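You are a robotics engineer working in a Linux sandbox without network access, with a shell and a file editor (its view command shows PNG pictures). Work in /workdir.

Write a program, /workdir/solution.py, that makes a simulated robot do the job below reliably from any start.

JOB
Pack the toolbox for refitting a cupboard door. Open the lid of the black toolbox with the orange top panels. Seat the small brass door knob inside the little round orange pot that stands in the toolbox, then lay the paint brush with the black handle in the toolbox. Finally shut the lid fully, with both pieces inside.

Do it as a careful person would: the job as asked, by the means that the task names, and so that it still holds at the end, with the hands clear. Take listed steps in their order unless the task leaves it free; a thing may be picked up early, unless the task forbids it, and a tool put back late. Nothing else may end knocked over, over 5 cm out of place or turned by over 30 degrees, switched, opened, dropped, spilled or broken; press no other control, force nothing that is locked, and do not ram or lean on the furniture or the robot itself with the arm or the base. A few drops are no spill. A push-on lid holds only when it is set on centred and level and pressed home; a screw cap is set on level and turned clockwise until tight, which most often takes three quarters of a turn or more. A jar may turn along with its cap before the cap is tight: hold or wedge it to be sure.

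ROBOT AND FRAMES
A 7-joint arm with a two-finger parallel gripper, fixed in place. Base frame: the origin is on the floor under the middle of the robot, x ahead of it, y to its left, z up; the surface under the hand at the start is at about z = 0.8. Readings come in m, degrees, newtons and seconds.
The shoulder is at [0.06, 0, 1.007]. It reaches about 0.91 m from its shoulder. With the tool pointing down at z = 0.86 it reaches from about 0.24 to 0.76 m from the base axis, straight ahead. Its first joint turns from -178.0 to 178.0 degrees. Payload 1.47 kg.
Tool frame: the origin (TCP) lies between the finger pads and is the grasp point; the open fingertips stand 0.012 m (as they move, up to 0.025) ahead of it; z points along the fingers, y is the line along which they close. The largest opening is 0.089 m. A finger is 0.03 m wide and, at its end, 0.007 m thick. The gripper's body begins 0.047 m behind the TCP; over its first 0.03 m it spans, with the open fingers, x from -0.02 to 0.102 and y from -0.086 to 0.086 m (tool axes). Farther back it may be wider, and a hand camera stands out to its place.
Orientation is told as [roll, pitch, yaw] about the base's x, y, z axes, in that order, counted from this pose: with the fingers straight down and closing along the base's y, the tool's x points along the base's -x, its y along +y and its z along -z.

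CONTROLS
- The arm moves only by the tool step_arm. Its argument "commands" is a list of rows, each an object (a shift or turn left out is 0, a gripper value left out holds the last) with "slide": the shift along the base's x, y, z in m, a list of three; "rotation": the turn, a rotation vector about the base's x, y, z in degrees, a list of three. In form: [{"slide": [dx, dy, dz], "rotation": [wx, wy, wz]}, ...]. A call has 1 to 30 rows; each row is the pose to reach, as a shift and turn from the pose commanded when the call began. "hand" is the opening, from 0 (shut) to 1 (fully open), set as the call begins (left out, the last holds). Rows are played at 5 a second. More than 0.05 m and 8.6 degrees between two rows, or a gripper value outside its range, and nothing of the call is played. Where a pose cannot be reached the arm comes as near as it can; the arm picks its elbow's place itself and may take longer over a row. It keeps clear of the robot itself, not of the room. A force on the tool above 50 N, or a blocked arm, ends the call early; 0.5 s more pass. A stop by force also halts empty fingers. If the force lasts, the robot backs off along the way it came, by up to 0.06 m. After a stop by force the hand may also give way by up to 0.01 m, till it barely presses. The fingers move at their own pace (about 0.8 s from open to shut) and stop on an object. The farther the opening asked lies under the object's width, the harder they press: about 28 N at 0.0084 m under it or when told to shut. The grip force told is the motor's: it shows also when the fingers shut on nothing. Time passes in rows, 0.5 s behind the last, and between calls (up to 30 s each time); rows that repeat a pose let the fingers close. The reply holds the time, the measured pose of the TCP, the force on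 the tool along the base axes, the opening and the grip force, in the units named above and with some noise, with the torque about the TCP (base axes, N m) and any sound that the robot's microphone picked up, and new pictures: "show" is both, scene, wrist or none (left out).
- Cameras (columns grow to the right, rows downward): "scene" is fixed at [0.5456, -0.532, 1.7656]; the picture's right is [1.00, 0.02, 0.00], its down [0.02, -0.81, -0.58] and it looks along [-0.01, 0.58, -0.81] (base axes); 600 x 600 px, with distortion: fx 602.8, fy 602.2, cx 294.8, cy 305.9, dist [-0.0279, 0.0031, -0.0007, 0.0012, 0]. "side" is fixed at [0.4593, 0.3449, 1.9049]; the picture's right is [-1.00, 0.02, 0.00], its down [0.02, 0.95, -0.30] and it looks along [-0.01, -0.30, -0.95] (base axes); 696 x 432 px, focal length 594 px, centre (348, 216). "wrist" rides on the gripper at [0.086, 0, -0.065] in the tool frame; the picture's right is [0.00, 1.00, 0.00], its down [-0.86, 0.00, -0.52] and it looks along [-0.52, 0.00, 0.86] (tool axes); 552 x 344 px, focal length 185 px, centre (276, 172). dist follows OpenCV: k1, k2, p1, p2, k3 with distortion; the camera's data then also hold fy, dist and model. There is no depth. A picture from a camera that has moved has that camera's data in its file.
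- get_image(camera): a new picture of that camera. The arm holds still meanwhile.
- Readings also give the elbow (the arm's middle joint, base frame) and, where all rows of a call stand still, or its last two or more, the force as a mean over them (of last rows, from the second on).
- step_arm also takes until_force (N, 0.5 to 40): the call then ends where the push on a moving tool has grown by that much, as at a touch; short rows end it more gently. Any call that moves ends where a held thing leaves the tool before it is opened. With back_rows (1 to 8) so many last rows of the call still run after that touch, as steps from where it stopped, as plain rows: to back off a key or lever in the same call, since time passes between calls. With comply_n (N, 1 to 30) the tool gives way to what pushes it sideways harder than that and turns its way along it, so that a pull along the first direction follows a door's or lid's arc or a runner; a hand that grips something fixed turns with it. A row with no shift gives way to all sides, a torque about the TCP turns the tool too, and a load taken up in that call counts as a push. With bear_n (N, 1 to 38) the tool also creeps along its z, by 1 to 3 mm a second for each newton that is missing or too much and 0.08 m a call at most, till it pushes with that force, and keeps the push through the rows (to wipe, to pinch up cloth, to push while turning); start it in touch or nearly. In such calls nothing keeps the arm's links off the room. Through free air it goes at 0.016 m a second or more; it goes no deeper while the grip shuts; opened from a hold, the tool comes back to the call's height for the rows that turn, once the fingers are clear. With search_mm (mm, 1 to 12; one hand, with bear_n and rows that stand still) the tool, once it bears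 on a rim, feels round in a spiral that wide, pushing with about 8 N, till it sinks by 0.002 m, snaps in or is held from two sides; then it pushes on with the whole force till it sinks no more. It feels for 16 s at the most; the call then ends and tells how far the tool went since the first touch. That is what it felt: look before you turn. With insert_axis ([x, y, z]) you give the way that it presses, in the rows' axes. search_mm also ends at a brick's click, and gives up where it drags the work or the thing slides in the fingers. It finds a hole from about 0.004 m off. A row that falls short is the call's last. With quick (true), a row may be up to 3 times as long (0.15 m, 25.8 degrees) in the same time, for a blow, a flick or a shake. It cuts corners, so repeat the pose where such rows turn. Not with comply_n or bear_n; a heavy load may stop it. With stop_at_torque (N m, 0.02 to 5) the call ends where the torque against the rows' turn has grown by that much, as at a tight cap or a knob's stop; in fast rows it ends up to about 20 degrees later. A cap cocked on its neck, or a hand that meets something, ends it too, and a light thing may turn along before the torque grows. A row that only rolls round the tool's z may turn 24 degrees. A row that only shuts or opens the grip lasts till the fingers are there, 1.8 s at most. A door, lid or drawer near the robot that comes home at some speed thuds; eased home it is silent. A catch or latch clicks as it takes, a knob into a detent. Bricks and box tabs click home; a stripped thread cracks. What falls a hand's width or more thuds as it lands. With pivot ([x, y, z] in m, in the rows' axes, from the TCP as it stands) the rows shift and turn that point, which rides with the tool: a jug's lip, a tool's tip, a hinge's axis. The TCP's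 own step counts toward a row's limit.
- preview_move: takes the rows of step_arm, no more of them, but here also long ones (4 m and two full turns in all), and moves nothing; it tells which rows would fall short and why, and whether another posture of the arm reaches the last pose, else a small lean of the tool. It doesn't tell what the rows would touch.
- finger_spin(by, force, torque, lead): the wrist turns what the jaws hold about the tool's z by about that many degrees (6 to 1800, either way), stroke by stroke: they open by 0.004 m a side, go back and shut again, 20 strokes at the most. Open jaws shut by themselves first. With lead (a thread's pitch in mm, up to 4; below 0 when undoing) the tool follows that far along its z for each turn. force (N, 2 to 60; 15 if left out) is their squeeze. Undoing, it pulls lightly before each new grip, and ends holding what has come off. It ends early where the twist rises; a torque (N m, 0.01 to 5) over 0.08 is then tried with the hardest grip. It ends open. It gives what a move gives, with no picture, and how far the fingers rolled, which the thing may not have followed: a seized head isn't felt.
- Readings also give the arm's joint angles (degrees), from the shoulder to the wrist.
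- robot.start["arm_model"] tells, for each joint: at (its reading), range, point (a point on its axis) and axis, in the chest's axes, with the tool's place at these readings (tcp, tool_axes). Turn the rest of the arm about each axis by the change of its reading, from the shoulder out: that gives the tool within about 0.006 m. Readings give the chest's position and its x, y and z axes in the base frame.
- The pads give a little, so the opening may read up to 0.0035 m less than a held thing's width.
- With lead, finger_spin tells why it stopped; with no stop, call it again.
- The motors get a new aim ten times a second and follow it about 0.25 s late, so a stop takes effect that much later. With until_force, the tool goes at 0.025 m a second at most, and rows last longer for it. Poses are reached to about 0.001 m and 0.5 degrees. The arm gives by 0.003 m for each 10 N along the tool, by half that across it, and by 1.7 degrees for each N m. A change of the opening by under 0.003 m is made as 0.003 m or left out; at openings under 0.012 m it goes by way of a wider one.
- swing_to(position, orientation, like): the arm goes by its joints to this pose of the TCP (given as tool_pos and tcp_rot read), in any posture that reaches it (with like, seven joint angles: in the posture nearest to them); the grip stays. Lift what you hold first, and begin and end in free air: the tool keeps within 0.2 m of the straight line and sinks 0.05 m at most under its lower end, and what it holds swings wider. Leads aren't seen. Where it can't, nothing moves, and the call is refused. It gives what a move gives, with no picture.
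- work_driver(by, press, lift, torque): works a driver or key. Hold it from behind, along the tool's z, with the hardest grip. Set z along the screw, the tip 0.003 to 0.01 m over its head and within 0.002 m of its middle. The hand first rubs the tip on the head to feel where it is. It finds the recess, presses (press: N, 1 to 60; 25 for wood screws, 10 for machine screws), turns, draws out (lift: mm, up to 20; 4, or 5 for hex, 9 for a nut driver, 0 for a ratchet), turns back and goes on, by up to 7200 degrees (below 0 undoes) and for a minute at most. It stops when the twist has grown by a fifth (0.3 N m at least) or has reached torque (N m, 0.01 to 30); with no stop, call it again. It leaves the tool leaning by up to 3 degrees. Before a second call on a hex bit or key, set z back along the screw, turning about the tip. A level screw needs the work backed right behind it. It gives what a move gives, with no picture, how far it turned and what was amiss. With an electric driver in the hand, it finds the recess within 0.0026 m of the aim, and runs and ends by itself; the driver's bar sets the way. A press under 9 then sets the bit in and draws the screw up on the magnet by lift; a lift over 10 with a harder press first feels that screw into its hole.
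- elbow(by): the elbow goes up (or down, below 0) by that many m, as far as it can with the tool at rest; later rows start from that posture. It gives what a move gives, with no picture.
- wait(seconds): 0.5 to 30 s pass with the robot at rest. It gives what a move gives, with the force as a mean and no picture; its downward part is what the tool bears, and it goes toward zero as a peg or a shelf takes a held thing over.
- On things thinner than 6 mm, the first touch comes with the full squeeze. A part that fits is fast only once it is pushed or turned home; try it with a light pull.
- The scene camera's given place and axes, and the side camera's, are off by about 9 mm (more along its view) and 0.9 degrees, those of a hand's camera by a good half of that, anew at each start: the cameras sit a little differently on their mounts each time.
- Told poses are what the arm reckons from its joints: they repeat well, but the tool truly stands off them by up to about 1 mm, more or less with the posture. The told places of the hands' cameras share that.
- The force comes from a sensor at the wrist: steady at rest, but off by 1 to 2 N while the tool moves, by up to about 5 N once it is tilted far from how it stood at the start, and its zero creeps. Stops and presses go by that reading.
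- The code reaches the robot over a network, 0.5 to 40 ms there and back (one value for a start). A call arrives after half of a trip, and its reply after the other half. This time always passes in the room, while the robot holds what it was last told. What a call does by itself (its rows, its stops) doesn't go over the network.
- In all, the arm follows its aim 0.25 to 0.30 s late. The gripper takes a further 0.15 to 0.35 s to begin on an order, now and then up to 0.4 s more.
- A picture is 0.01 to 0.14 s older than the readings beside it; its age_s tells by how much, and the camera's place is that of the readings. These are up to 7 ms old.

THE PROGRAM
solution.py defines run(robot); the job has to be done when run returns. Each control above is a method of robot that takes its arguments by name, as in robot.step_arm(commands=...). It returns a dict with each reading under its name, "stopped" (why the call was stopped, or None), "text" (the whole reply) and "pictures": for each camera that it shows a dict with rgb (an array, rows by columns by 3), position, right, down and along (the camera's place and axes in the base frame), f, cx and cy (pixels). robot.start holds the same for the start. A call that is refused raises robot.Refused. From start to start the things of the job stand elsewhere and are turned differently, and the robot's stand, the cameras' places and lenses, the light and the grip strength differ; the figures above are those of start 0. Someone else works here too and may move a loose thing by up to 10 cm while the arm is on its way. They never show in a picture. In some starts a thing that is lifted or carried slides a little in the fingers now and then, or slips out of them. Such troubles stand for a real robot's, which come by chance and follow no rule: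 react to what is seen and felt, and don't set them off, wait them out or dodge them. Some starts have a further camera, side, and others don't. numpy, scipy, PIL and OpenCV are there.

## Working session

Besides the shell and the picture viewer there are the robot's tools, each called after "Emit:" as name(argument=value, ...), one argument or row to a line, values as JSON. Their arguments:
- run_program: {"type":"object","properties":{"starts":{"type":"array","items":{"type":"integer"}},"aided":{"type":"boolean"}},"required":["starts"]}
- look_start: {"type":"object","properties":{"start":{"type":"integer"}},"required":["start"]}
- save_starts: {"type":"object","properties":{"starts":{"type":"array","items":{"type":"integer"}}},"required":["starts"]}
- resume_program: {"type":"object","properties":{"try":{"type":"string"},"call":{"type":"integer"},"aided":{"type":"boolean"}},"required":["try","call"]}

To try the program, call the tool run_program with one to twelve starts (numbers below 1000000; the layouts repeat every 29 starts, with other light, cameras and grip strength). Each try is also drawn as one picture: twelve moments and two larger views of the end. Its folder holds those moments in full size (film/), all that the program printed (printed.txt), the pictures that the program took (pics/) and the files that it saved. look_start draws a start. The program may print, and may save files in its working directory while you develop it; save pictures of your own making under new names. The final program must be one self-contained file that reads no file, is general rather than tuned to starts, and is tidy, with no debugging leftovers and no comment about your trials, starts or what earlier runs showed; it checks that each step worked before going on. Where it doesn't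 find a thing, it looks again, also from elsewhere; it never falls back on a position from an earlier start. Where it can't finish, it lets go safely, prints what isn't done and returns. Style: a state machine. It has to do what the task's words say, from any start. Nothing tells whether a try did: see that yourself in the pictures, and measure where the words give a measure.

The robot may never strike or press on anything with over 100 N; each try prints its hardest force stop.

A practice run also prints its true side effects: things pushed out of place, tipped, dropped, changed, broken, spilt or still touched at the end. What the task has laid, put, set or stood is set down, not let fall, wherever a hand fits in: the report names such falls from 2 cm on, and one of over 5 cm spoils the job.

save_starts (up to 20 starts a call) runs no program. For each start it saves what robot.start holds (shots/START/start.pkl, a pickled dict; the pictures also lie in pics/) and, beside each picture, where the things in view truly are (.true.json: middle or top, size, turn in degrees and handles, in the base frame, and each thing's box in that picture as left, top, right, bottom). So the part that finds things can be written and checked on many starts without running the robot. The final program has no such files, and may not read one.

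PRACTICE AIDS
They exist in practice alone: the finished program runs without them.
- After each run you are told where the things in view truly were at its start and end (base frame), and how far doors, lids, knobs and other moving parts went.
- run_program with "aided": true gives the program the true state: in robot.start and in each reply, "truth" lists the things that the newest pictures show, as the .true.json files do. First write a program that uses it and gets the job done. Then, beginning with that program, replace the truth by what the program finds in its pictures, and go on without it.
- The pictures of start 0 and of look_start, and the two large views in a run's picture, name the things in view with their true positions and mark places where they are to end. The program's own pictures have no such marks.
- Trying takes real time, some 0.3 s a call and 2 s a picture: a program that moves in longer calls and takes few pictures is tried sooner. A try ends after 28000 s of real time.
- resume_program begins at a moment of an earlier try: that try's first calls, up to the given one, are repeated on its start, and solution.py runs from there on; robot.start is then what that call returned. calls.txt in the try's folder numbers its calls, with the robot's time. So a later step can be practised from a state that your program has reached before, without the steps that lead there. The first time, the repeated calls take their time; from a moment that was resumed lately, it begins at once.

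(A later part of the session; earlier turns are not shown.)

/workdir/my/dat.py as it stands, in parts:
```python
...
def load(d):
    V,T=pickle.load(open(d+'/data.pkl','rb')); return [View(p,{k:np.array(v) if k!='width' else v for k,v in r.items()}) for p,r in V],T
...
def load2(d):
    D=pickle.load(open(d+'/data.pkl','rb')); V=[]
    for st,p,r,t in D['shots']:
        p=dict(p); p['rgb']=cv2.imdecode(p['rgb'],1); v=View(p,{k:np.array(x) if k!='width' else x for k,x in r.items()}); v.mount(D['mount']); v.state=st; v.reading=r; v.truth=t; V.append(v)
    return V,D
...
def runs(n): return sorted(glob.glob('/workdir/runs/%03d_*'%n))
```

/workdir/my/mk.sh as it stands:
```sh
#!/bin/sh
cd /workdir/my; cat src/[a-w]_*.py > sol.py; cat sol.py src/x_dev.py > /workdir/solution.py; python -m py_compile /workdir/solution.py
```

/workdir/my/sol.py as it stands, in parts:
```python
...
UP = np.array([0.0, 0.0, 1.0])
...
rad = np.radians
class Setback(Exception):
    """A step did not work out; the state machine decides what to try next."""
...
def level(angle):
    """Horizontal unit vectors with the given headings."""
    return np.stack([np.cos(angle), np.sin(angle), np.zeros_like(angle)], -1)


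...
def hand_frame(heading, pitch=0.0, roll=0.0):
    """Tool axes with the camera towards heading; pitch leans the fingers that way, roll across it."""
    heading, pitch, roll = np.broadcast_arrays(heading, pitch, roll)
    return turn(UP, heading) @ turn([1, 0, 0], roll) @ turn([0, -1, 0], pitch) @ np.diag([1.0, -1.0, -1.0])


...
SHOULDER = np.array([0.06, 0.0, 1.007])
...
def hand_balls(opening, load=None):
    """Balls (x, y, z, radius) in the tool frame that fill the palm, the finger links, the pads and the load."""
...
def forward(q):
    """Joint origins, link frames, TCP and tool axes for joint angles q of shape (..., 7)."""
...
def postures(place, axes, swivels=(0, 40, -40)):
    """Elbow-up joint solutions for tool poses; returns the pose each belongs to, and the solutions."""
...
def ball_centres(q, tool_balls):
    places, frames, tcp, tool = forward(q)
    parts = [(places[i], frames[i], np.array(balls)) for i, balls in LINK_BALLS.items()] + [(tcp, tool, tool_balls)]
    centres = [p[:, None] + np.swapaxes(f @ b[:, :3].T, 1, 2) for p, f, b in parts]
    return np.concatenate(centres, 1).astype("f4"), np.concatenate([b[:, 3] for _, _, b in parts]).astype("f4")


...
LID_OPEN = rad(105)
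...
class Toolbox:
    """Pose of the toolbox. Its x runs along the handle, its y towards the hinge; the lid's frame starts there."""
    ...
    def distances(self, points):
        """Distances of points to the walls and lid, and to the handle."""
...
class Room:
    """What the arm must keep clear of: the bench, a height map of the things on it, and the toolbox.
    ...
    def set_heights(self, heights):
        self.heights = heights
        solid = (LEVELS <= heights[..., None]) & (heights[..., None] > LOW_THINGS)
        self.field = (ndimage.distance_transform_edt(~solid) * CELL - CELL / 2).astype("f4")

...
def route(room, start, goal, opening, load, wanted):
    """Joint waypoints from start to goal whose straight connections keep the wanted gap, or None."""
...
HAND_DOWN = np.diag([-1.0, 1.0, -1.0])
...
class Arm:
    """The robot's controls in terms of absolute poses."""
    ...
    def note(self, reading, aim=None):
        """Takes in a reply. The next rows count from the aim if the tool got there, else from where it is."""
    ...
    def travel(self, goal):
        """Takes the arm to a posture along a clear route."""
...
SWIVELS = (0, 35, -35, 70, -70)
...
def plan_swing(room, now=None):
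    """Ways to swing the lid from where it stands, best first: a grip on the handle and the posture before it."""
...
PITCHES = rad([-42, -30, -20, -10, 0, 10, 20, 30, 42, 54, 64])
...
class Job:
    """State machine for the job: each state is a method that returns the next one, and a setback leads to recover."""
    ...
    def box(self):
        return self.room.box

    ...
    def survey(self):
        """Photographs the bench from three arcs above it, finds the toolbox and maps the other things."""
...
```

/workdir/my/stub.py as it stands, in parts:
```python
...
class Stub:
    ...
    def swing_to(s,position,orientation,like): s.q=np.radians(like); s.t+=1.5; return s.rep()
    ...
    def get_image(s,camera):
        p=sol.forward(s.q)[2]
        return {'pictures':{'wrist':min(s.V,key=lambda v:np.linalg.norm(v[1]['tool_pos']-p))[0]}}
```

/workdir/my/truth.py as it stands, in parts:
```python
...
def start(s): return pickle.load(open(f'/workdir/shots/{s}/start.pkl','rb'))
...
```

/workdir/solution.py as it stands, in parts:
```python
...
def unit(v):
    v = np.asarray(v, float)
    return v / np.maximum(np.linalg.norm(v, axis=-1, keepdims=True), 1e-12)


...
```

View /workdir/runs/035_start437/film.png

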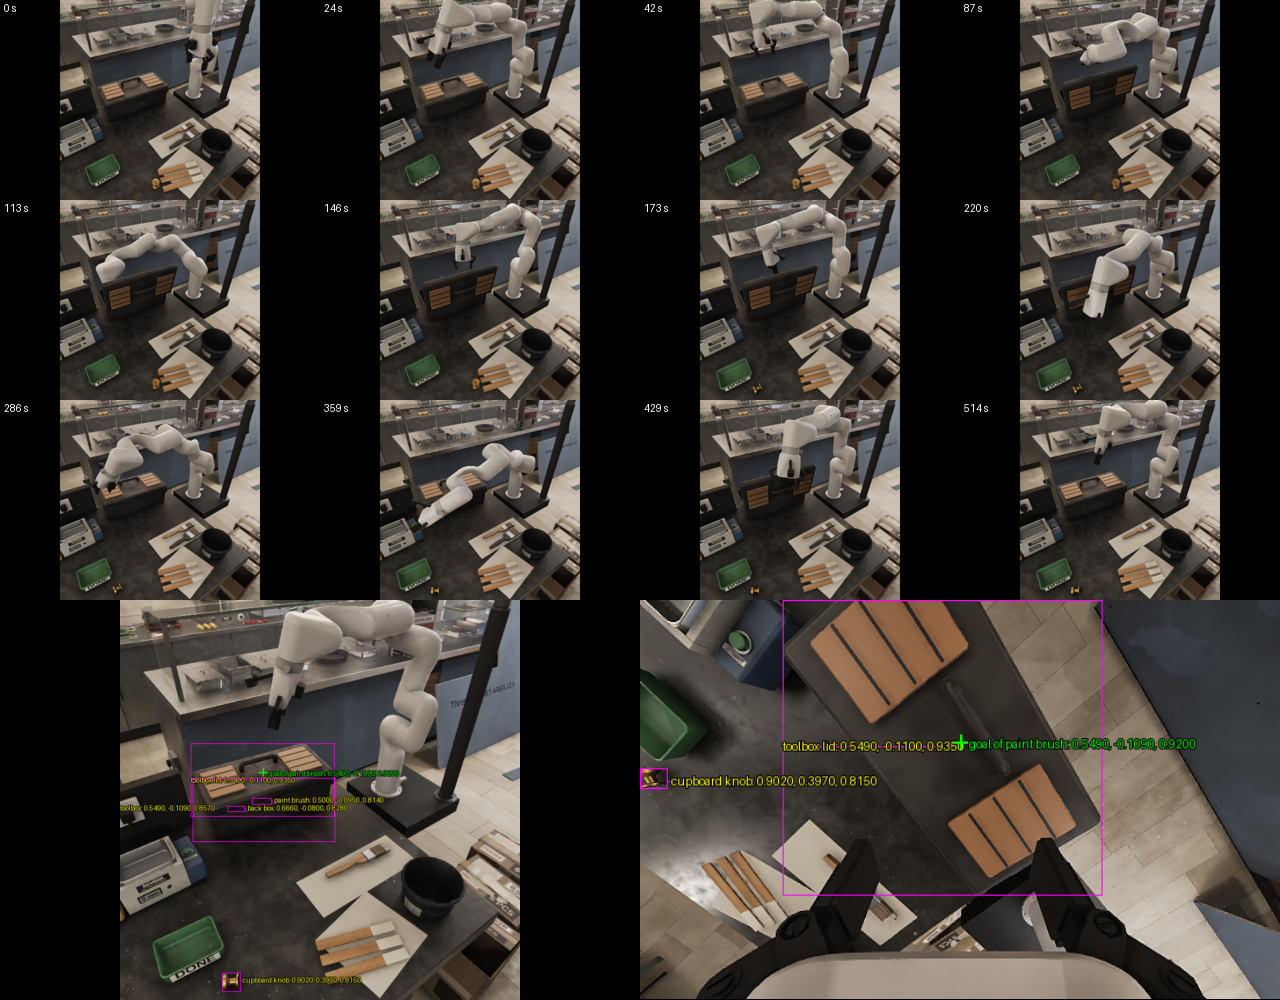

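```bash
cd /workdir/my; ./mk.sh; cp final_v6.py /workdir/solution.py; cat > t80.py <<'E'
from dat import *
import sol
sol.log=lambda *a:None
V,D=load2('/workdir/runs/035_start437')
room=Room(); room.set_heights(D['heights']); room.box=Toolbox(*D['home'],LID_OPEN)
print(D['home'],D['box'])
for i in (35,):
    q=rad(V[i].reading['joint angles']); print(np.degrees(q))
    P=plan_swing(room,q); grip,goal=P[0]; print(np.degrees(grip),np.degrees(goal))
    for gap in (0.025,0.012,0.004):
        W=route(room,q,goal,0.0263,None,gap)
        if W: break
    print(gap,np.degrees(W))
    last=q
    for p in W:
        Q=np.linspace(last,p,15)
        for qq,g in zip(Q,room.gap(Q,0.0263)): 
            c,r=ball_centres(qq[None],hand_balls(.0263)); d=room.box.distances(c)[0][0]-r
            print(np.degrees(qq).round(),forward(qq)[2].round(3),'%.3f'%g,d.argmin(),'%.3f'%d.min())
        last=p
E
python t80.py
```

```text
[ 0.5436 -0.1009  6.1901] [ 0.5497 -0.1082  6.1841]
[22.4 34.1  1.  70.   5.5 40.  25.4]
[0. 0. 0. 0. 0.] [ 58.2429  65.1656 -34.4789  61.109  -55.7704 123.0548  22.5834]
0.025 [[ 51.4502  42.1941 -14.8442  58.4161 -30.4123  81.8733  27.2792]
 [ 58.2429  65.1656 -34.4789  61.109  -55.7704 123.0548  22.5834]]
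[22. 34.  1. 70.  6. 40. 25.] [0.76  0.31  1.057] 0.055 14 0.065
[24. 35. -0. 69.  3. 43. 26.] [0.75  0.319 1.046] 0.061 6 0.071
[27. 35. -1. 68.  0. 46. 26.] [0.74  0.326 1.036] 0.058 6 0.068
[29. 36. -2. 68. -2. 49. 26.] [0.73  0.331 1.027] 0.054 6 0.064
[31. 36. -4. 67. -5. 52. 26.] [0.72  0.336 1.019] 0.052 6 0.062
[33. 37. -5. 66. -7. 55. 26.] [0.711 0.339 1.012] 0.049 5 0.059
[ 35.  38.  -6.  65. -10.  58.  26.] [0.702 0.341 1.007] 0.046 5 0.056
[ 37.  38.  -7.  64. -12.  61.  26.] [0.693 0.342 1.002] 0.044 5 0.054
[ 39.  39.  -8.  63. -15.  64.  26.] [0.684 0.342 1.   ] 0.043 5 0.053
[ 41.  39.  -9.  63. -18.  67.  27.] [0.676 0.341 0.998] 0.043 5 0.053
[ 43.  40. -10.  62. -20.  70.  27.] [0.668 0.341 0.998] 0.043 5 0.053
[ 45.  40. -11.  61. -23.  73.  27.] [0.661 0.339 1.   ] 0.044 5 0.054
[ 47.  41. -13.  60. -25.  76.  27.] [0.653 0.338 1.004] 0.047 5 0.057
[ 49.  42. -14.  59. -28.  79.  27.] [0.646 0.337 1.009] 0.050 5 0.060
[ 51.  42. -15.  58. -30.  82.  27.] [0.638 0.336 1.015] 0.053 5 0.063
[ 51.  42. -15.  58. -30.  82.  27.] [0.638 0.336 1.015] 0.053 5 0.063
[ 52.  44. -16.  59. -32.  85.  27.] [0.637 0.315 1.004] 0.050 5 0.060
[ 52.  45. -18.  59. -34.  88.  27.] [0.636 0.295 0.995] 0.046 5 0.056
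[ 53.  47. -19.  59. -36.  91.  26.] [0.633 0.275 0.988] 0.043 5 0.053
[ 53.  49. -20.  59. -38.  94.  26.] [0.63  0.257 0.983] 0.040 5 0.050
[ 54.  50. -22.  59. -39.  97.  26.] [0.626 0.239 0.981] 0.037 5 0.047
[ 54.  52. -23.  60. -41. 100.  25.] [0.622 0.223 0.981] 0.034 5 0.044
[ 55.  54. -25.  60. -43. 102.  25.] [0.617 0.208 0.982] 0.032 5 0.042
[ 55.  55. -26.  60. -45. 105.  25.] [0.611 0.194 0.986] 0.031 5 0.041
[ 56.  57. -27.  60. -47. 108.  24.] [0.605 0.182 0.991] 0.030 5 0.040
[ 56.  59. -29.  60. -49. 111.  24.] [0.599 0.173 0.997] 0.029 5 0.039
[ 57.  60. -30.  61. -50. 114.  24.] [0.592 0.165 1.004] 0.030 5 0.040
[ 57.  62. -32.  61. -52. 117.  23.] [0.584 0.159 1.011] 0.027 5 0.041
[ 58.  64. -33.  61. -54. 120.  23.] [0.576 0.155 1.02 ] 0.022 5 0.042
[ 58.  65. -34.  61. -56. 123.  23.] [0.567 0.154 1.028] 0.021 5 0.044
```

```bash
cd /workdir/my; cat sw.py | head -60; for f in 032_start298:41 032_start306:110 032_start309:91 035_start437:51 035_start442:53 035_start446:141 035_start451:93 035_start453:156 035_start454:255; do d=${f%:*}; n=${f#*:}; echo "== $d"; sed -n "$((n-3)),$((n+3))p" /workdir/runs/$d/log.txt | cut -c1-170; done
```

```text
from lib import *
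from armov import SP
np.set_printoptions(precision=0)
HS=[(0,0,-.13,.05),(0,0,-.08,.05),(0,.05,-.055,.035),(0,-.05,-.055,.035),(0,.05,-.005,.02),(0,-.05,-.005,.02),(.087,0,-.082,.022),(-.04,0,-.1,.028)]
def sph(q):
    P,F,t,R=kin.fk(np.radians(q))
    C=[P[...,l,:]+F[...,l,:,:]@np.array([x,y,z]) for l,x,y,z,r in SP]+[t+R@np.array(h[:3]) for h in HS]
    return np.stack(C,-2),t
rad=np.array([s[4] for s in SP]+[h[3] for h in HS]); lk=np.array([s[0] for s in SP]+[6]*len(HS))
O=pickle.load(open('sw.pkl','rb')); rows=[];D=[]
for q0,q,r,dt,s in O:
    C,t=sph(np.linspace(q0,q,15)); d=np.hypot(C[...,0]+.11,C[...,1]-.17)-rad-.025
    i=np.unravel_index(d.argmin(),d.shape)
    u=unit(t[-1]-t[0]); w=t-t[0]; dev=np.linalg.norm(w-np.clip(w@u,0,np.linalg.norm(w[-1]))[:,None]*u,axis=1).max(); sink=min(t[0,2],t[-1,2])-t[:,2].min()
    dd=np.linalg.norm(C[-1][:,None]-C[-1][None],axis=-1)-rad-rad[:,None]; self_=dd[lk>=6][:,lk<=3].min(); s2=dd[lk>=5][:,lk<=2].min()
    e=None if r is None else np.linalg.norm(sph(np.array(r))[0]-C[-1],axis=1).max()
    kind='REF' if r is None else 'JMP' if e>0.08 else 'ok'
    if kind=='ok': D.append(e)
    rows.append((kind,round(d.min()*100),round(d[-1].min()*100),round(C[i][2]*100),round(dev*100),round(sink*100),round(self_*100),round(s2*100),dt,q))
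print('kind pole poleEnd z dev sink self self2')
for r in rows:
    if r[0]!='ok' and r[1]>0 or r[0]=='ok' and (r[1]<2 or r[4]>14 or r[5]>3 or r[6]<4): print(*r[:8],round(r[8],1),r[9])
print(np.percentile(D,[50,75,90,100])*1000)
== 032_start298
  #66 t88 step_arm 6 {} [ 0.834 -0.064  0.903] w0.0204 F [-0.1  0.6 -0.5] 
STATE park
park the brush [ 0.673 -0.287  0.836] 1.6511669776495839
  #68 swing_to REFUSED it found no way there; nothing moved
  #69 t98 step_arm 8 {} [ 0.817 -0.284  0.995] w0.0204 F [-0.2  0.8 -0.1] 
  #71 t102 step_arm 2 {'until_force': 8} [ 0.672 -0.287  0.871] w0.0204 F [ 0.2  0.5 -0.1] 
  #72 t105 step_arm 15 {'until_force': 4} [ 0.672 -0.287  0.842] w0.0200 F [-0.3  0.5  1. ] stopped in row 12: the force on the tool changed by as much as was asked; the 
== 032_start306
  #139 t239 step_arm 1 {'hand': 0.0} [ 0.691 -0.287  0.831] w0.0200 F [-0.1 -0.5  0.1] 
  #140 t240 step_arm 6 {} [ 0.695 -0.269  0.919] w0.0200 F [ 0.  -0.4 -0.6] 
STATE stow
  #143 swing_to REFUSED it found no way there; nothing moved
  #144 t249 step_arm 18 {} [ 0.203 -0.473  1.119] w0.0200 F [ 0.4 -0.3 -0.4] 
stow None the brush [-0.025  0.044  3.019] [29.754  7.   ] cost 0.8
  #146 t257 step_arm 4 {'until_force': 8} [ 0.359 -0.436  0.873] w0.0200 F [ 0.2  0.1 -1. ] 
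== 032_start309
search the knob [ 0.899 -0.165  0.8  ] (array([ 0.901, -0.169,  0.8  ]), None)
STATE shut_lid
  #111 t192 step_arm 1 {'hand': 0.303} [ 0.786 -0.165  0.991] w0.0266 F [ 1.3 -1.7  0.7] 
  #115 swing_to REFUSED it found no way there; nothing moved
  #116 t200 step_arm 8 {} [0.274 0.169 1.017] w0.0266 F [2.7 3.7 4.8] 
grip [  0.   0. -30.   0. -20.] off 4.0
  #117 photo 33
== 035_start437
  #74 t115 step_arm 1 {'hand': 0.0} [ 0.668 -0.075  0.873] w0.0443 F [0.1 0.  0.1] 
  #75 t117 step_arm 10 {} [ 0.668 -0.075  1.022] w0.0443 F [ 0.2  0.1 -0.5] 
STATE stow
  #78 swing_to REFUSED it found no way there; nothing moved
  #79 t123 step_arm 8 {} [ 0.534 -0.068  0.983] w0.0443 F [-0.2 -0.4 -0.8] 
stow None the pot  [-14.243 -44.   ] cost 1.6
  #80 t130 step_arm 5 {'until_force': 8} [ 0.659 -0.084  0.903] w0.0443 F [-0.2 -0.7 -0.9] 
== 035_start442
  #81 t120 step_arm 7 {} [ 0.801 -0.255  0.923] w0.0316 F [-0.3  0.  -0.7] 
HOOK none
STATE stow
  #85 swing_to REFUSED it found no way there; nothing moved
  #86 t127 step_arm 8 {} [ 0.477 -0.563  1.314] w0.0309 F [ 0.5 -0.4 -0.3] 
  #87 swing_to REFUSED it found no way there; nothing moved
  #88 t130 step_arm 13 {} [ 0.353 -0.438  1.006] w0.0309 F [ 0.1 -0.5 -0.8] 
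== 035_start446
  #157 t286 step_arm 1 {'hand': 0.0} [ 0.665 -0.087  0.826] w0.0199 F [-0.5 -0.2  0.1] 
  #158 t288 step_arm 6 {} [ 0.664 -0.086  0.916] w0.0199 F [-0.7 -0.3 -1. ] 
STATE stow
  #160 swing_to REFUSED it found no way there; nothing moved
  #161 t295 step_arm 16 {} [0.784 0.164 1.149] w0.0199 F [ 0.8 -1.6  2.7] 
  #162 swing_to REFUSED it found no way there; nothing moved
  #163 t299 step_arm 16 {} [0.617 0.251 1.07 ] w0.0199 F [ 0.2 -1.8  2. ] 
== 035_start451
  #120 t189 step_arm 1 {'hand': 0.0} [ 0.598 -0.1    0.828] w0.0200 F [-0.4 -0.6  0.5] 
  #121 t190 step_arm 6 {} [ 0.594 -0.096  0.918] w0.0200 F [-0.2 -0.2 -0.8] 
STATE stow
  #123 swing_to REFUSED it found no way there; nothing moved
  #124 t196 step_arm 11 {} [ 0.628 -0.246  1.406] w0.0200 F [-0.2 -0.2 -0.5] 
stow None the brush  [ 9.33 21.  ] cost 0.7
  #127 t204 step_arm 4 {'until_force': 8} [ 0.363 -0.332  0.875] w0.0200 F [-0.1  0.3 -0.9] 
== 035_start453
  #172 t326 step_arm 1 {'hand': 0.0} [ 0.618 -0.201  0.828] w0.0200 F [-0.1  0.   0.5] 
  #173 t328 step_arm 6 {} [ 0.619 -0.208  0.918] w0.0200 F [ 0.2  0.2 -0.7] 
STATE stow
  #175 swing_to REFUSED it found no way there; nothing moved
  #176 t334 step_arm 16 {} [0.757 0.092 1.077] w0.0200 F [ 0.2 -0.5 -0.3] 
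stow None the brush  [-9.7 14. ] cost 0.8
  #178 t342 step_arm 4 {'until_force': 8} [0.46  0.217 0.873] w0.0200 F [ 0.  -0.4 -0.8] 
== 035_start454
pot [ 0.124 -0.007  0.806] True share 1.9737133e-18 brush True
STATE shut_lid
  #261 t452 step_arm 1 {'hand': 0.303} [0.534 0.27  1.02 ] w0.0264 F [-0.2  0.3  0.2] 
  #265 swing_to REFUSED it found no way there; nothing moved
  #266 t460 step_arm 8 {} [0.275 0.168 1.016] w0.0264 F [-0.6  0.   0.2] 
grip [  0.   0. -30.   0. -20.] off 5.0
  #267 photo 66
```

```bash
cd /workdir/my; cat > e80.py <<'E'

import pickle,time
def log(*a): pass
def run(robot):
    room=Room(); arm=Arm(robot,room); rng=np.random.default_rng(int(robot.start['tool_pos'][0]*1e4)); O=[]
    def swing(goal):
        q0=arm.q.copy(); rec=dict(q0=q0,goal=goal,tries=[]); O.append(rec)
        def go(g):
            _,_,place,axes=forward(g); o=Rotation.from_matrix(axes@HAND_DOWN).as_euler('xyz',degrees=True); a=arm.q.copy()
            try:
                r=robot.swing_to(position=place.tolist(),orientation=o.tolist(),like=np.degrees(g).tolist()); arm.note(r,(place,axes)); rec['tries'].append((a,g,arm.q.copy(),r['stopped'])); return True
            except robot.Refused as e: rec['tries'].append((a,g,None,str(e))); return False
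        if not go(goal):
            if not go(goal):
                for t in (0.25,0.5,0.75,1):
                    ok=go(q0+t*(goal-q0))
            if not ok: raise Setback('x')
    arm.swing=swing; t0=time.time()
    while time.time()-t0<900 and len(O)<420:
        p=SHOULDER*[1,1,0]+rng.uniform(.3,.8)*level(rad(rng.uniform(-70,70)))+rng.uniform(1.09,1.2)*UP
        A=hand_frame(rng.uniform(0,6.28),rng.choice(PITCHES),rad(rng.uniform(-24,24)))
        _,Q=postures(p[None],A[None],SWIVELS)
        if not len(Q): continue
        Q=Q[room.gap(Q,0.089)>0.01]
        if not len(Q): continue
        try: arm.travel(Q[rng.integers(len(Q))])
        except (Setback,UnboundLocalError) as e: pass
        pickle.dump(O,open('sw.pkl','wb'))
    print(len(O),sum(o['tries'][0][2] is None for o in O),time.time()-t0)
E
cat sol.py e80.py > /workdir/solution.py; python -m py_compile /workdir/solution.py
```

```text
(no output)
```

Emit:
run_program(
  starts=[0,3],
  aided=true,
)

```text
start 0: the program ran to its end; ended at 809 s after 422 calls; force stops 0; side effects: none; picture: runs/036_start0/film.png
truly, at the start (base frame, m): toolbox lid middle [0.685, -0.025, 0.935], turned to -0.0 degrees (shut 0.0, open 105.0); cupboard knob middle [0.334, 0.272, 0.817], turned 109.0 degrees; paint brush middle [0.455, -0.041, 0.808], turned -88.0 degrees; toolbox middle [0.685, -0.025, 0.857], turned -90.0 degrees; paint kettle middle [0.317, -0.12, 0.843], turned 180.0 degrees
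truly, at the end (base frame, m): toolbox lid middle [0.685, -0.025, 0.935], turned to -0.0 degrees (shut 0.0, open 105.0); cupboard knob middle [0.334, 0.272, 0.817], turned 109.0 degrees; paint brush middle [0.455, -0.041, 0.808], turned -88.0 degrees; toolbox middle [0.685, -0.025, 0.857], turned -90.0 degrees; paint kettle middle [0.317, -0.12, 0.843], turned 180.0 degrees
truly, parts that move: toolbox lid turns from 0 (shut) to 105 (open) degrees: -0 at the start, -0 to -0 on the way, -0 at the end; ultrasonic bath start button slides from 0 (shut) to 4 (open) mm: -0 at the start, -0 to -0 on the way, -0 at the end; fuse tester switch turns from 0 (shut) to 56 (open) degrees: -0 at the start, -0 to -0 on the way, -0 at the end; hot air station switch turns from 0 (shut) to 56 (open) degrees: -0 at the start, -0 to -0 on the way, -0 at the end
422 0 727.3751916885376

start 3: the program ran to its end; ended at 822 s after 423 calls; force stops 0; side effects: none; picture: runs/036_start3/film.png
truly, at the start (base frame, m): toolbox lid middle [0.456, -0.179, 0.935], turned to -0.0 degrees (shut 0.0, open 105.0); cupboard knob middle [0.441, -0.715, 0.817], turned 102.0 degrees; back box middle [0.58, -0.163, 0.828], turned -80.0 degrees; paint brush middle [0.698, -0.427, 0.808], turned 47.0 degrees; toolbox middle [0.456, -0.179, 0.857], turned 10.0 degrees
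truly, at the end (base frame, m): toolbox lid middle [0.456, -0.179, 0.935], turned to -0.0 degrees (shut 0.0, open 105.0); cupboard knob middle [0.441, -0.715, 0.817], turned 102.0 degrees; back box middle [0.58, -0.163, 0.828], turned -80.0 degrees; paint brush middle [0.698, -0.427, 0.808], turned 47.0 degrees; toolbox middle [0.456, -0.179, 0.857], turned 10.0 degrees
truly, parts that move: toolbox lid turns from 0 (shut) to 105 (open) degrees: -0 at the start, -0 to -0 on the way, -0 at the end; ultrasonic bath start button slides from 0 (shut) to 4 (open) mm: -0 at the start, -0 to -0 on the way, -0 at the end; fuse tester switch turns from 0 (shut) to 56 (open) degrees: -0 at the start, -0 to -0 on the way, -0 at the end
423 0 735.9170076847076
```

```bash
cd /workdir/my; cp final_v6.py /workdir/solution.py; cat > t81.py <<'E'
from dat import *
np.set_printoptions(precision=0)
R=[]
for d in runs(36):
    for o in pickle.load(open(d+'/sw.pkl','rb')):
        a,g,r,s=o['tries'][0]
        t=forward(np.linspace(a,g,21))[2]; u=unit(t[-1]-t[0]); w=t-t[0]
        dev=np.linalg.norm(w-np.clip(w@u,0,np.linalg.norm(w[-1]))[:,None]*u,axis=1).max(); sink=min(t[0,2],t[-1,2])-t[:,2].min()
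        c,_=ball_centres(np.array([g,r]),hand_balls(.089)); e=np.linalg.norm(c[0]-c[1],axis=1).max()
        R.append((e,dev,sink,a,g,r,s))
E=np.array([r[:3] for r in R]); print(np.percentile(E*1000,[50,75,90,97,99,100],axis=0))
for r in sorted(R,key=lambda r:-r[0])[:25]: print('%.3f %.3f %.3f'%r[:3],np.degrees(r[3]),np.degrees(r[4]),np.degrees(r[5]-r[4]),r[6])
E
python t81.py
```

```text
[[  3.  13.   0.]
 [  6.  24.   0.]
 [ 10.  37.   2.]
 [ 17.  52.   8.]
 [ 24.  66.  13.]
 [ 49. 102.  27.]]
0.049 0.006 0.000 [-10.   0.  -9.  87. -12.  95. -91.] [-61.   1.  35.  79.   4. 122. -80.] [ 47.  -0. -48.   0.   0.  -0.  -0.] None
0.047 0.022 0.000 [ -1.   0.  -0.  92.  -9.  88. -14.] [ 58.   1. -35. 103. -21.  53.  51.] [-46.   0.  47.  -0.  -1.   1.   0.] None
0.034 0.017 0.000 [ 26.  -1. -28. 114. -24. -53.  38.] [ 68.   1. -53. 113.  25. -53.   4.] [-34.  -0.  34.  -0.   0.  -0.  -1.] None
0.031 0.012 0.000 [ -75.  -29.   20.  110.   36.   70. -116.] [-124.  -61.   35.  131.   32.   77. -113.] [ 6.  3. -2.  1. -5. -3.  4.] None
0.029 0.018 0.005 [-104.  -34.   38.  122.   42.  112.   40.] [-115.  -67.   35.  144.   76.   96.   78.] [ 5.  3. -1.  0. -2. -5.  1.] None
0.028 0.006 0.000 [ -87.   -3.   31.   95.   19.  103. -123.] [ -98.   -1.   70.   85.   -0.  109. -141.] [ 27.   1. -27.  -0.  -1.   0.   0.] None
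0.025 0.010 0.002 [  -7.    1.   -6.   95.  -27.   68. -101.] [-34.   1.  15.  87. -12.  95. -90.] [ 24.  -0. -24.   0.   0.  -0.  -0.] None
0.024 0.016 0.000 [-14.   0. -13.  80.   4. 122. -80.] [ 22.   1. -24.  91.  -9.  88. -14.] [-23.  -0.  23.   0.  -0.  -0.   0.] None
0.024 0.009 0.000 [ 20.  -4. -38. 115. -72. -54.  71.] [ 48.  -2. -50. 114. -23. -53.  37.] [-22.   1.  22.  -0.  -0.  -0.   1.] None
0.024 0.021 0.000 [  55.   -6.    9.   99.  112.  -23. -153.] [  19.   -1.   18.   96.   84.   14. -154.] [ 23.   0. -23.   0.  -1.  -0.   0.] None
0.024 0.011 0.000 [-35.   8. -10.  91.  47.  94. -61.] [ -71.   -2.    0.  108.   53.   91. -123.] [ 22.  -0. -22.   0.  -1.  -1.   0.] None
0.023 0.012 0.000 [ 98. -26. -25. 112. -44. 102. -34.] [144. -38. -35. 122. -63.  97. -94.] [-6.  3.  3.  0.  3. -4. -2.] None
0.021 0.051 0.000 [ 16.   4.  -2.  88. -22.  46. -27.] [  7.  -1.  35.  95.  26.  85. -50.] [ 21.   0. -21.  -0.  -0.  -0.   0.] None
0.020 0.010 0.000 [ 24. -43. -35. 126. -17.  63.  88.] [ 41. -56. -35. 137.  -3.  57. 163.] [-4.  2.  2. -0.  5.  0. -4.] None
0.020 0.007 0.000 [-66. -18.  21. 101.  -2. 102. -21.] [-96. -37.  35. 115.  11.  92. -96.] [ 6.  2. -3.  0. -3. -1.  3.] None
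0.020 0.017 0.000 [ -61.  -22.   15.  103.  -26.   55. -105.] [ -71.  -37.   35.  114.   20.   98. -135.] [ 6.  2. -3.  0. -3. -1.  3.] None
0.020 0.027 0.000 [-8.  6. 26. 93. 22. 78. 81.] [-57.   1.  35.  99.  27.  80.  -7.] [ 19.  -0. -19.  -0.   0.   0.  -0.] None
0.019 0.003 0.000 [-26. -19.  12. 104.  52. 103. -94.] [ -69.  -35.   35.  120.   73.  104. -119.] [ 6.  2. -3.  0. -2. -3.  1.] None
0.019 0.019 0.001 [ 89. -33. -16. 118.  -2.  51.   7.] [104. -35. -35. 111. -51.  88.  46.] [-6.  2.  3.  0.  3. -3. -2.] None
0.019 0.034 0.000 [ -27.  -10.  -37.  103.   26.   88. -117.] [  14.    3.  -36.   87.   27.  104. -133.] [-19.  -1.  20.   0.  -1.  -1.   1.] None
0.018 0.029 0.000 [ 53.  -3.  -8.  94.   3.  64. -48.] [ 14.   3.  -6.  85.   0.  75. -38.] [ 18.   0. -18.   0.   1.  -0.  -1.] None
0.018 0.015 0.000 [-13. -12.  11.  94. -24.  74.  24.] [-54.   3.  35.  88. -17.  60.  52.] [ 16.  -1. -17.   0.   2.  -0.  -1.] None
0.018 0.007 0.000 [-110.  -64.   34.  144.   73.   91.   79.] [-90. -46.  31. 134.  62. 101.  74.] [ 4.  2. -2.  0. -2. -3.  1.] None
0.018 0.008 0.000 [ 51. -23. -21. 113. -31.  92.  81.] [ 99. -28. -35. 111. -39. 101. 148.] [-7.  2.  4.  0.  2. -2. -2.] None
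0.018 0.008 0.000 [-90.  -7.  31. 104. -34.  57.  64.] [-53.   1.  -4.  98.  -0.  63.  18.] [-17.   0.  17.  -0.  -0.   0.   0.] None
```

```bash
cd /workdir/my; cat > t82.py <<'E'
from dat import *
np.set_printoptions(precision=3)
R=[o['tries'][0] for d in runs(36) for o in pickle.load(open(d+'/sw.pkl','rb'))]
A,G,Q=(np.array([r[i] for r in R]) for i in range(3))
def null(q):
    places,frames,tcp,tool=forward(q)
    ja=np.stack([f[...,1 if i%2 else 2] for i,f in enumerate(frames)],-2)
    rows=np.concatenate([np.cross(ja,tcp[...,None,:]-np.stack(places,-2)),0.3*ja],-1)
    u,s,_=np.linalg.svd(rows); return u[...,:,6],s[...,5]
n,sm=null(G); s=((Q-G)*n).sum(1); ok=(np.abs(G[:,1])>rad(6))
print(ok.sum(),np.degrees(s[ok].std()),'off-null',np.degrees(np.linalg.norm(Q-G-s[:,None]*n,axis=1)[ok].mean()))
for name,X in (('lin',np.hstack([n,n*G])),('prev',np.hstack([n,n*G,n*A])),('cub',np.hstack([n,n*G,n*G**3]))):
  for m in (ok,ok|True):
    w=np.linalg.lstsq(X[m],s[m],rcond=None)[0]; print(name,np.degrees((s-X@w)[m].std()),w)
import matplotlib
E
python t82.py
```

```text
690 3.550228529632366 off-null 0.507918278996282
lin 2.370900438308461 [-0.006 -0.002 -0.005  0.158 -0.014  0.06  -0.017 -0.051 -0.046 -0.046 -0.119 -0.053 -0.016 -0.044]
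lin 6.320425704781391 [-0.006  0.049 -0.009  0.231 -0.021  0.06  -0.035 -0.063  0.194 -0.109 -0.166 -0.06  -0.01  -0.047]
prev 2.2976667575821077 [-0.004  0.    -0.004  0.01  -0.015  0.05  -0.017 -0.068 -0.025 -0.064 -0.521 -0.058 -0.056 -0.053  0.018 -0.017  0.024  0.506  0.008  0.045  0.014]
prev 5.890831126599597 [ 0.004  0.048  0.     0.032 -0.006  0.045 -0.024 -0.134  0.298 -0.181 -0.845 -0.035  0.025 -0.062  0.086 -0.126  0.098  0.826 -0.021 -0.041  0.023]
cub 2.349115678039998 [-0.01   0.003 -0.009  0.491 -0.018  0.045 -0.02  -0.047  0.088 -0.057 -0.363 -0.031 -0.002 -0.03  -0.003 -0.174 -0.003  0.026 -0.003 -0.004 -0.003]
cub 6.273225912831782 [-0.018  0.057 -0.021  0.631 -0.028  0.046 -0.035 -0.069  0.58  -0.125 -0.428 -0.035  0.012 -0.035  0.002 -0.607 -0.013  0.023 -0.003 -0.008 -0.003]Traceback (most recent call last):
  File "/workdir/my/t82.py", line 15, in <module>
    import matplotlib
ModuleNotFoundError: No module named 'matplotlib'
```

```bash
cd /workdir/my; cat > e81.py <<'E'

import pickle,time
def log(*a): pass
def run(robot):
    np.set_printoptions(precision=3,suppress=True)
    room=Room(); arm=Arm(robot,room); box=Toolbox(0.5436,-0.1009,6.1901,LID_OPEN)
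    a=rad([51.4502,42.1941,-14.8442,58.4161,-30.4123,81.8733,27.2792]); b=rad([58.2429,65.1656,-34.4789,61.109,-55.7704,123.0548,22.5834])
    for t in (0,.3,.5,.65,.8,.9,1):
        g=a+t*(b-a)
        try: arm.swing(g)
        except Setback as e: print(e)
        c,r=ball_centres(arm.q[None],hand_balls(.0263)); d=box.distances(c)[0][0]-r
        print(t,np.degrees(g).round(1),np.degrees(arm.q-g).round(1),arm.tcp,d.argmin(),d.min().round(3),arm.reading['elbow'],forward(arm.q)[0][3])
        if t in (.5,.8) or arm.stopped:
            for cam in ('scene','side'):
                try: p=robot.get_image(camera=cam)['pictures'][cam]; pickle.dump((p,arm.q),open('%s_%d.pkl'%(cam,t*100),'wb'))
                except robot.Refused: pass
        if arm.stopped: break
E
cat sol.py e81.py > /workdir/solution.py; python -m py_compile /workdir/solution.py
```

```text
(no output)
```

Emit:
resume_program(
  try="035_start437",
  call=120,
  aided=true,
)

```text
start 437: the program ran to its end; ended at 199 s after 11 calls; force stops 0; side effects: none; picture: runs/037_start437/film.png
truly, at the start (base frame, m): toolbox lid middle [0.543, -0.102, 0.935], turned to -0.0 degrees (shut 0.0, open 105.0); cupboard knob middle [0.741, 0.47, 0.817], turned -3.0 degrees; back box middle [0.664, -0.075, 0.836], turned -23.0 degrees; paint brush middle [0.459, 0.345, 0.808], turned -178.0 degrees; toolbox middle [0.543, -0.102, 0.857], turned -5.0 degrees; paint brush middle [0.449, 0.28, 0.808], turned 177.0 degrees; paper strip middle [0.47, 0.307, 0.8], its own corners [[0.64, 0.239, 0.8], [0.64, 0.374, 0.8], [0.3, 0.375, 0.8], [0.3, 0.24, 0.8]], 100% lying open; paint kettle middle [0.38, 0.483, 0.843], turned 90.0 degrees
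truly, at the end (base frame, m): toolbox lid middle [0.558, 0.059, 1.022], turned to 105.0 degrees (shut 0.0, open 105.0); cupboard knob middle [0.829, 0.323, 0.815], turned 138.0 degrees; back box middle [0.654, -0.072, 0.828], turned 97.0 degrees; paint brush middle [0.459, 0.345, 0.808], turned -178.0 degrees; toolbox middle [0.543, -0.102, 0.857], turned -5.0 degrees; paint brush middle [0.449, 0.28, 0.808], turned 177.0 degrees; paper strip middle [0.47, 0.307, 0.8], its own corners [[0.64, 0.239, 0.8], [0.64, 0.374, 0.8], [0.3, 0.375, 0.8], [0.3, 0.24, 0.8]], 100% lying open; cross screwdriver middle [0.625, -0.118, 0.821], turned -34.0 degrees; ultrasonic bath start button middle [0.864, 0.036, 0.881], slid to -0.0 (shut 0.0, open 0.004); stirring stick middle [0.605, 0.46, 0.803], turned 161.0 degrees; paper sheet middle [0.575, 0.485, 0.8], its own corners [[0.692, 0.413, 0.8], [0.653, 0.599, 0.8], [0.457, 0.558, 0.8], [0.497, 0.372, 0.801]], 100% lying open; stirring stick middle [0.617, 0.496, 0.803], turned 161.0 degrees; paint kettle middle [0.38, 0.483, 0.843], turned 90.0 degrees; ultrasonic bath middle [0.946, 0.029, 0.855], turned -178.0 degrees; stirring stick middle [0.629, 0.532, 0.803], turned 163.0 degrees
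truly, parts that move: toolbox lid turns from 0 (shut) to 105 (open) degrees: -0 at the start, -0 to 105 on the way, 105 at the end; ultrasonic bath start button slides from 0 (shut) to 4 (open) mm: -0 at the start, -0 to -0 on the way, -0 at the end; fourth black table door turns from 0 (shut) to 110 (open) degrees: 0 at the start, 0 to 0 on the way, 0 at the end
0 [ 51.5  42.2 -14.8  58.4 -30.4  81.9  27.3] [-1.  -0.3  1.7  0.3 -1.3  0.2  0.4] [0.639 0.335 1.015] 5 0.061 [0.218, 0.173, 1.191] [0.218 0.173 1.191]
0.3 [ 53.5  49.1 -20.7  59.2 -38.   94.2  25.9] [-1.1  0.   2.  -0.6 -1.2  0.9  0.2] [0.629 0.253 0.983] 5 0.045 [0.2281, 0.191, 1.161] [0.228 0.191 1.161]
0.5 [ 54.8  53.7 -24.7  59.8 -43.1 102.5  24.9] [-1.1  0.   1.9 -0.8 -1.1  0.9  0.3] [0.618 0.207 0.982] 5 0.037 [0.2332, 0.201, 1.141] [0.233 0.201 1.141]
0.65 [ 55.9  57.1 -27.6  60.2 -46.9 108.6  24.2] [-0.8 -0.7  1.8  0.4 -1.2  0.3  0.4] [0.604 0.182 0.991] 5 0.037 [0.233, 0.2088, 1.1298] [0.233 0.209 1.13 ]
0.8 [ 56.9  60.6 -30.6  60.6 -50.7 114.8  23.5] [-0.7 -0.3  1.6 -0.2 -1.   0.7  0.3] [0.59  0.164 1.005] 5 0.037 [0.2359, 0.216, 1.1119] [0.235 0.216 1.112]
0.9 [ 57.6  62.9 -32.5  60.8 -53.2 118.9  23.1] [-0.7 -0.3  1.3 -0.4 -0.8  0.7  0.5] [0.579 0.157 1.016] 5 0.038 [0.2361, 0.2199, 1.1019] [0.236 0.22  1.102]
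1 [ 58.2  65.2 -34.5  61.1 -55.8 123.1  22.6] [-0.5 -0.2  1.1 -0.3 -0.8  0.5 -0.2] [0.567 0.154 1.028] 5 0.042 [0.2362, 0.225, 1.0909] [0.236 0.225 1.091]
```

```bash
cd /workdir/my; sed -i 's/for t in (0,.3,.5,.65,.8,.9,1):/for t in (0,1,0,1):/' e81.py; cat sol.py e81.py > /workdir/solution.py
```

```text
(no output)
```

Emit:
resume_program(
  try="035_start437",
  call=120,
  aided=true,
)

```text
start 437: the program ran to its end; ended at 194 s after 4 calls; force stops 0; side effects: toolbox lid is still touched; picture: runs/038_start437/film.png
truly, at the start (base frame, m): toolbox lid middle [0.543, -0.102, 0.935], turned to -0.0 degrees (shut 0.0, open 105.0); cupboard knob middle [0.741, 0.47, 0.817], turned -3.0 degrees; back box middle [0.664, -0.075, 0.836], turned -23.0 degrees; paint brush middle [0.459, 0.345, 0.808], turned -178.0 degrees; toolbox middle [0.543, -0.102, 0.857], turned -5.0 degrees; paint brush middle [0.449, 0.28, 0.808], turned 177.0 degrees; paper strip middle [0.47, 0.307, 0.8], its own corners [[0.64, 0.239, 0.8], [0.64, 0.374, 0.8], [0.3, 0.375, 0.8], [0.3, 0.24, 0.8]], 100% lying open; paint kettle middle [0.38, 0.483, 0.843], turned 90.0 degrees
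truly, at the end (base frame, m): toolbox lid middle [0.559, 0.058, 1.023], turned to 104.9 degrees (shut 0.0, open 105.0); cupboard knob middle [0.829, 0.323, 0.815], turned 138.0 degrees; back box middle [0.654, -0.073, 0.828], turned 97.0 degrees; paint brush middle [0.459, 0.345, 0.808], turned -178.0 degrees; toolbox middle [0.544, -0.102, 0.857], turned -5.0 degrees; paper strip middle [0.47, 0.307, 0.8], its own corners [[0.64, 0.239, 0.8], [0.64, 0.374, 0.8], [0.3, 0.375, 0.8], [0.3, 0.24, 0.8]], 100% lying open; paint brush middle [0.449, 0.28, 0.808], turned 177.0 degrees; stirring stick middle [0.605, 0.46, 0.803], turned 161.0 degrees; ultrasonic bath start button middle [0.864, 0.036, 0.881], slid to -0.0 (shut 0.0, open 0.004); paper sheet middle [0.575, 0.485, 0.8], its own corners [[0.692, 0.413, 0.8], [0.653, 0.599, 0.8], [0.457, 0.558, 0.8], [0.497, 0.372, 0.801]], 100% lying open; stirring stick middle [0.617, 0.496, 0.803], turned 161.0 degrees; cross screwdriver middle [0.626, -0.118, 0.821], turned -34.0 degrees; stirring stick middle [0.629, 0.532, 0.803], turned 163.0 degrees; paint kettle middle [0.38, 0.483, 0.843], turned 90.0 degrees; finished tray middle [0.958, 0.282, 0.82], turned -176.0 degrees; ultrasonic bath middle [0.946, 0.029, 0.855], turned -178.0 degrees
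truly, parts that move: toolbox lid turns from 0 (shut) to 105 (open) degrees: -0 at the start, -0 to 105 on the way, 104.9 at the end; ultrasonic bath start button slides from 0 (shut) to 4 (open) mm: -0 at the start, -0 to -0 on the way, -0 at the end
0 [ 51.5  42.2 -14.8  58.4 -30.4  81.9  27.3] [-0.9 -0.5  1.7  0.6 -1.3 -0.2  0.7] [0.638 0.336 1.015] 5 0.062 [0.217, 0.173, 1.192] [0.217 0.173 1.192]
the arm was stopped on its way: the arm was blocked (forearm on something outside); the commanded pose is now the measured one
1 [ 58.2  65.2 -34.5  61.1 -55.8 123.1  22.6] [-15.  -14.4  33.2  -0.8  -3.9 -10.8   6.2] [0.608 0.199 0.991] 5 0.008 [0.2511, 0.177, 1.151] [0.251 0.177 1.152]
```

```bash
cd /workdir/my; cp final_v6.py /workdir/solution.py; python sw.py | head -70
```

```text
kind pole poleEnd z dev sink self self2
REF 9 9 106 3 0 20 25 0 [  59.   41.   71.   45.   -5.   35. -167.]
REF 3 3 163 1 0 19 24 0 [  56.    4.   62.   48.  -63.   46. -120.]
ok -6 11 162 6 0 18 24 4.8 [ 109.   -8.   80.   50.  -70.   74. -170.]
ok -6 7 160 5 0 19 24 3.3 [  70.   22.   78.   34.  -87.   47. -158.]
REF 2 2 157 3 0 18 24 0 [  83.   12.   41.   38. -149.   70. -123.]
REF 10 13 101 4 0 15 24 0 [  -9.   31.  -37.   28. -117.  100. -105.]
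REF 15 15 101 1 0 12 24 0 [ -36.    9.  -85.  100. -116.  119. -114.]
ok 10 10 128 6 0 3 13 2.3 [ -16.  -12.  -97.   99.  -35.  151. -145.]
ok 9 11 127 6 0 2 13 2.3 [  14.   12.  -60.   94.  -17.  147. -159.]
JMP 11 13 101 5 0 16 24 5.4 [ 102.  -68.  -22.  118.  -45.   86. -161.]
REF 7 9 169 3 0 17 24 0 [ -1. -26.  11.  55. -85.  78. -56.]
JMP 9 10 107 3 0 11 20 4.0 [ 27.  40.  47.  65. -73. -55. -28.]
JMP 11 13 101 7 0 18 25 3.2 [101. -64.  -8. 128.  71.  -5. -19.]
ok 1 2 139 1 0 18 25 1.4 [ 26. -52.  57.  91. -12.   1.  28.]
ok -1 -1 178 3 0 17 24 1.5 [ 84. -16.  14.  43. -73. -11.  11.]
ok -1 12 178 9 0 18 24 1.4 [ 96. -47.  30.  26. -49.  -6.  15.]
REF 10 10 101 8 0 19 24 0 [  32.   51.  -65.   29. -127.   17.   42.]
JMP 6 7 175 15 0 18 24 3.3 [   9.  -58.   -0.   47. -124.   -2.   93.]
ok 10 10 101 1 0 3 12 1.3 [  51.  -30.  -29.  158. -134.  154.   64.]
REF 12 12 101 2 0 9 16 0 [  94.  -35.  -21.  149. -146.  127.  140.]
[ 5.  8. 14. 31.]
```

```bash
cd /workdir/my; cat > e80.py <<'E'

import pickle,time
def log(*a): pass
def run(robot):
    J=Job(robot); J.visits['survey']=1; J.survey(); room,arm=J.room,J.arm; rng=np.random.default_rng(int(robot.start['tool_pos'][0]*1e4)); O=[]
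    def swing(goal):
        q0=arm.q.copy(); rec=dict(q0=q0,goal=goal,tries=[]); O.append(rec)
        def go(g):
            _,_,place,axes=forward(g); o=Rotation.from_matrix(axes@HAND_DOWN).as_euler('xyz',degrees=True); a=arm.q.copy()
            try:
                r=robot.swing_to(position=place.tolist(),orientation=o.tolist(),like=np.degrees(g).tolist()); arm.note(r,(place,axes)); rec['tries'].append((a,g,arm.q.copy(),r['stopped'])); return True
            except robot.Refused as e: rec['tries'].append((a,g,None,str(e))); return False
        if not go(goal):
            for t in (0.25,0.5,0.75,1):
                ok=go(q0+t*(goal-q0))
            if not ok: raise Setback('x')
    arm.swing=swing; t0=time.time()
    while time.time()-t0<900 and len(O)<450:
        p=SHOULDER*[1,1,0]+rng.uniform(.25,.85)*level(rad(rng.uniform(-70,70)))+rng.uniform(0.93,1.08)*UP
        A=hand_frame(rng.uniform(0,6.28),rad(rng.uniform(-50,80)),rad(rng.uniform(-35,35)))
        _,Q=postures(p[None],A[None],SWIVELS)
        if not len(Q): continue
        Q=Q[(room.gap(Q,0.089)>0.015)]
        if not len(Q): continue
        try: arm.travel(Q[rng.integers(len(Q))])
        except (Setback,UnboundLocalError) as e: pass
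        pickle.dump(O,open('sw.pkl','wb'))
    print(len(O),sum(o['tries'][0][2] is None for o in O),time.time()-t0)
E
cat sol.py e80.py > /workdir/solution.py; python -m py_compile /workdir/solution.py
```

```text
(no output)
```

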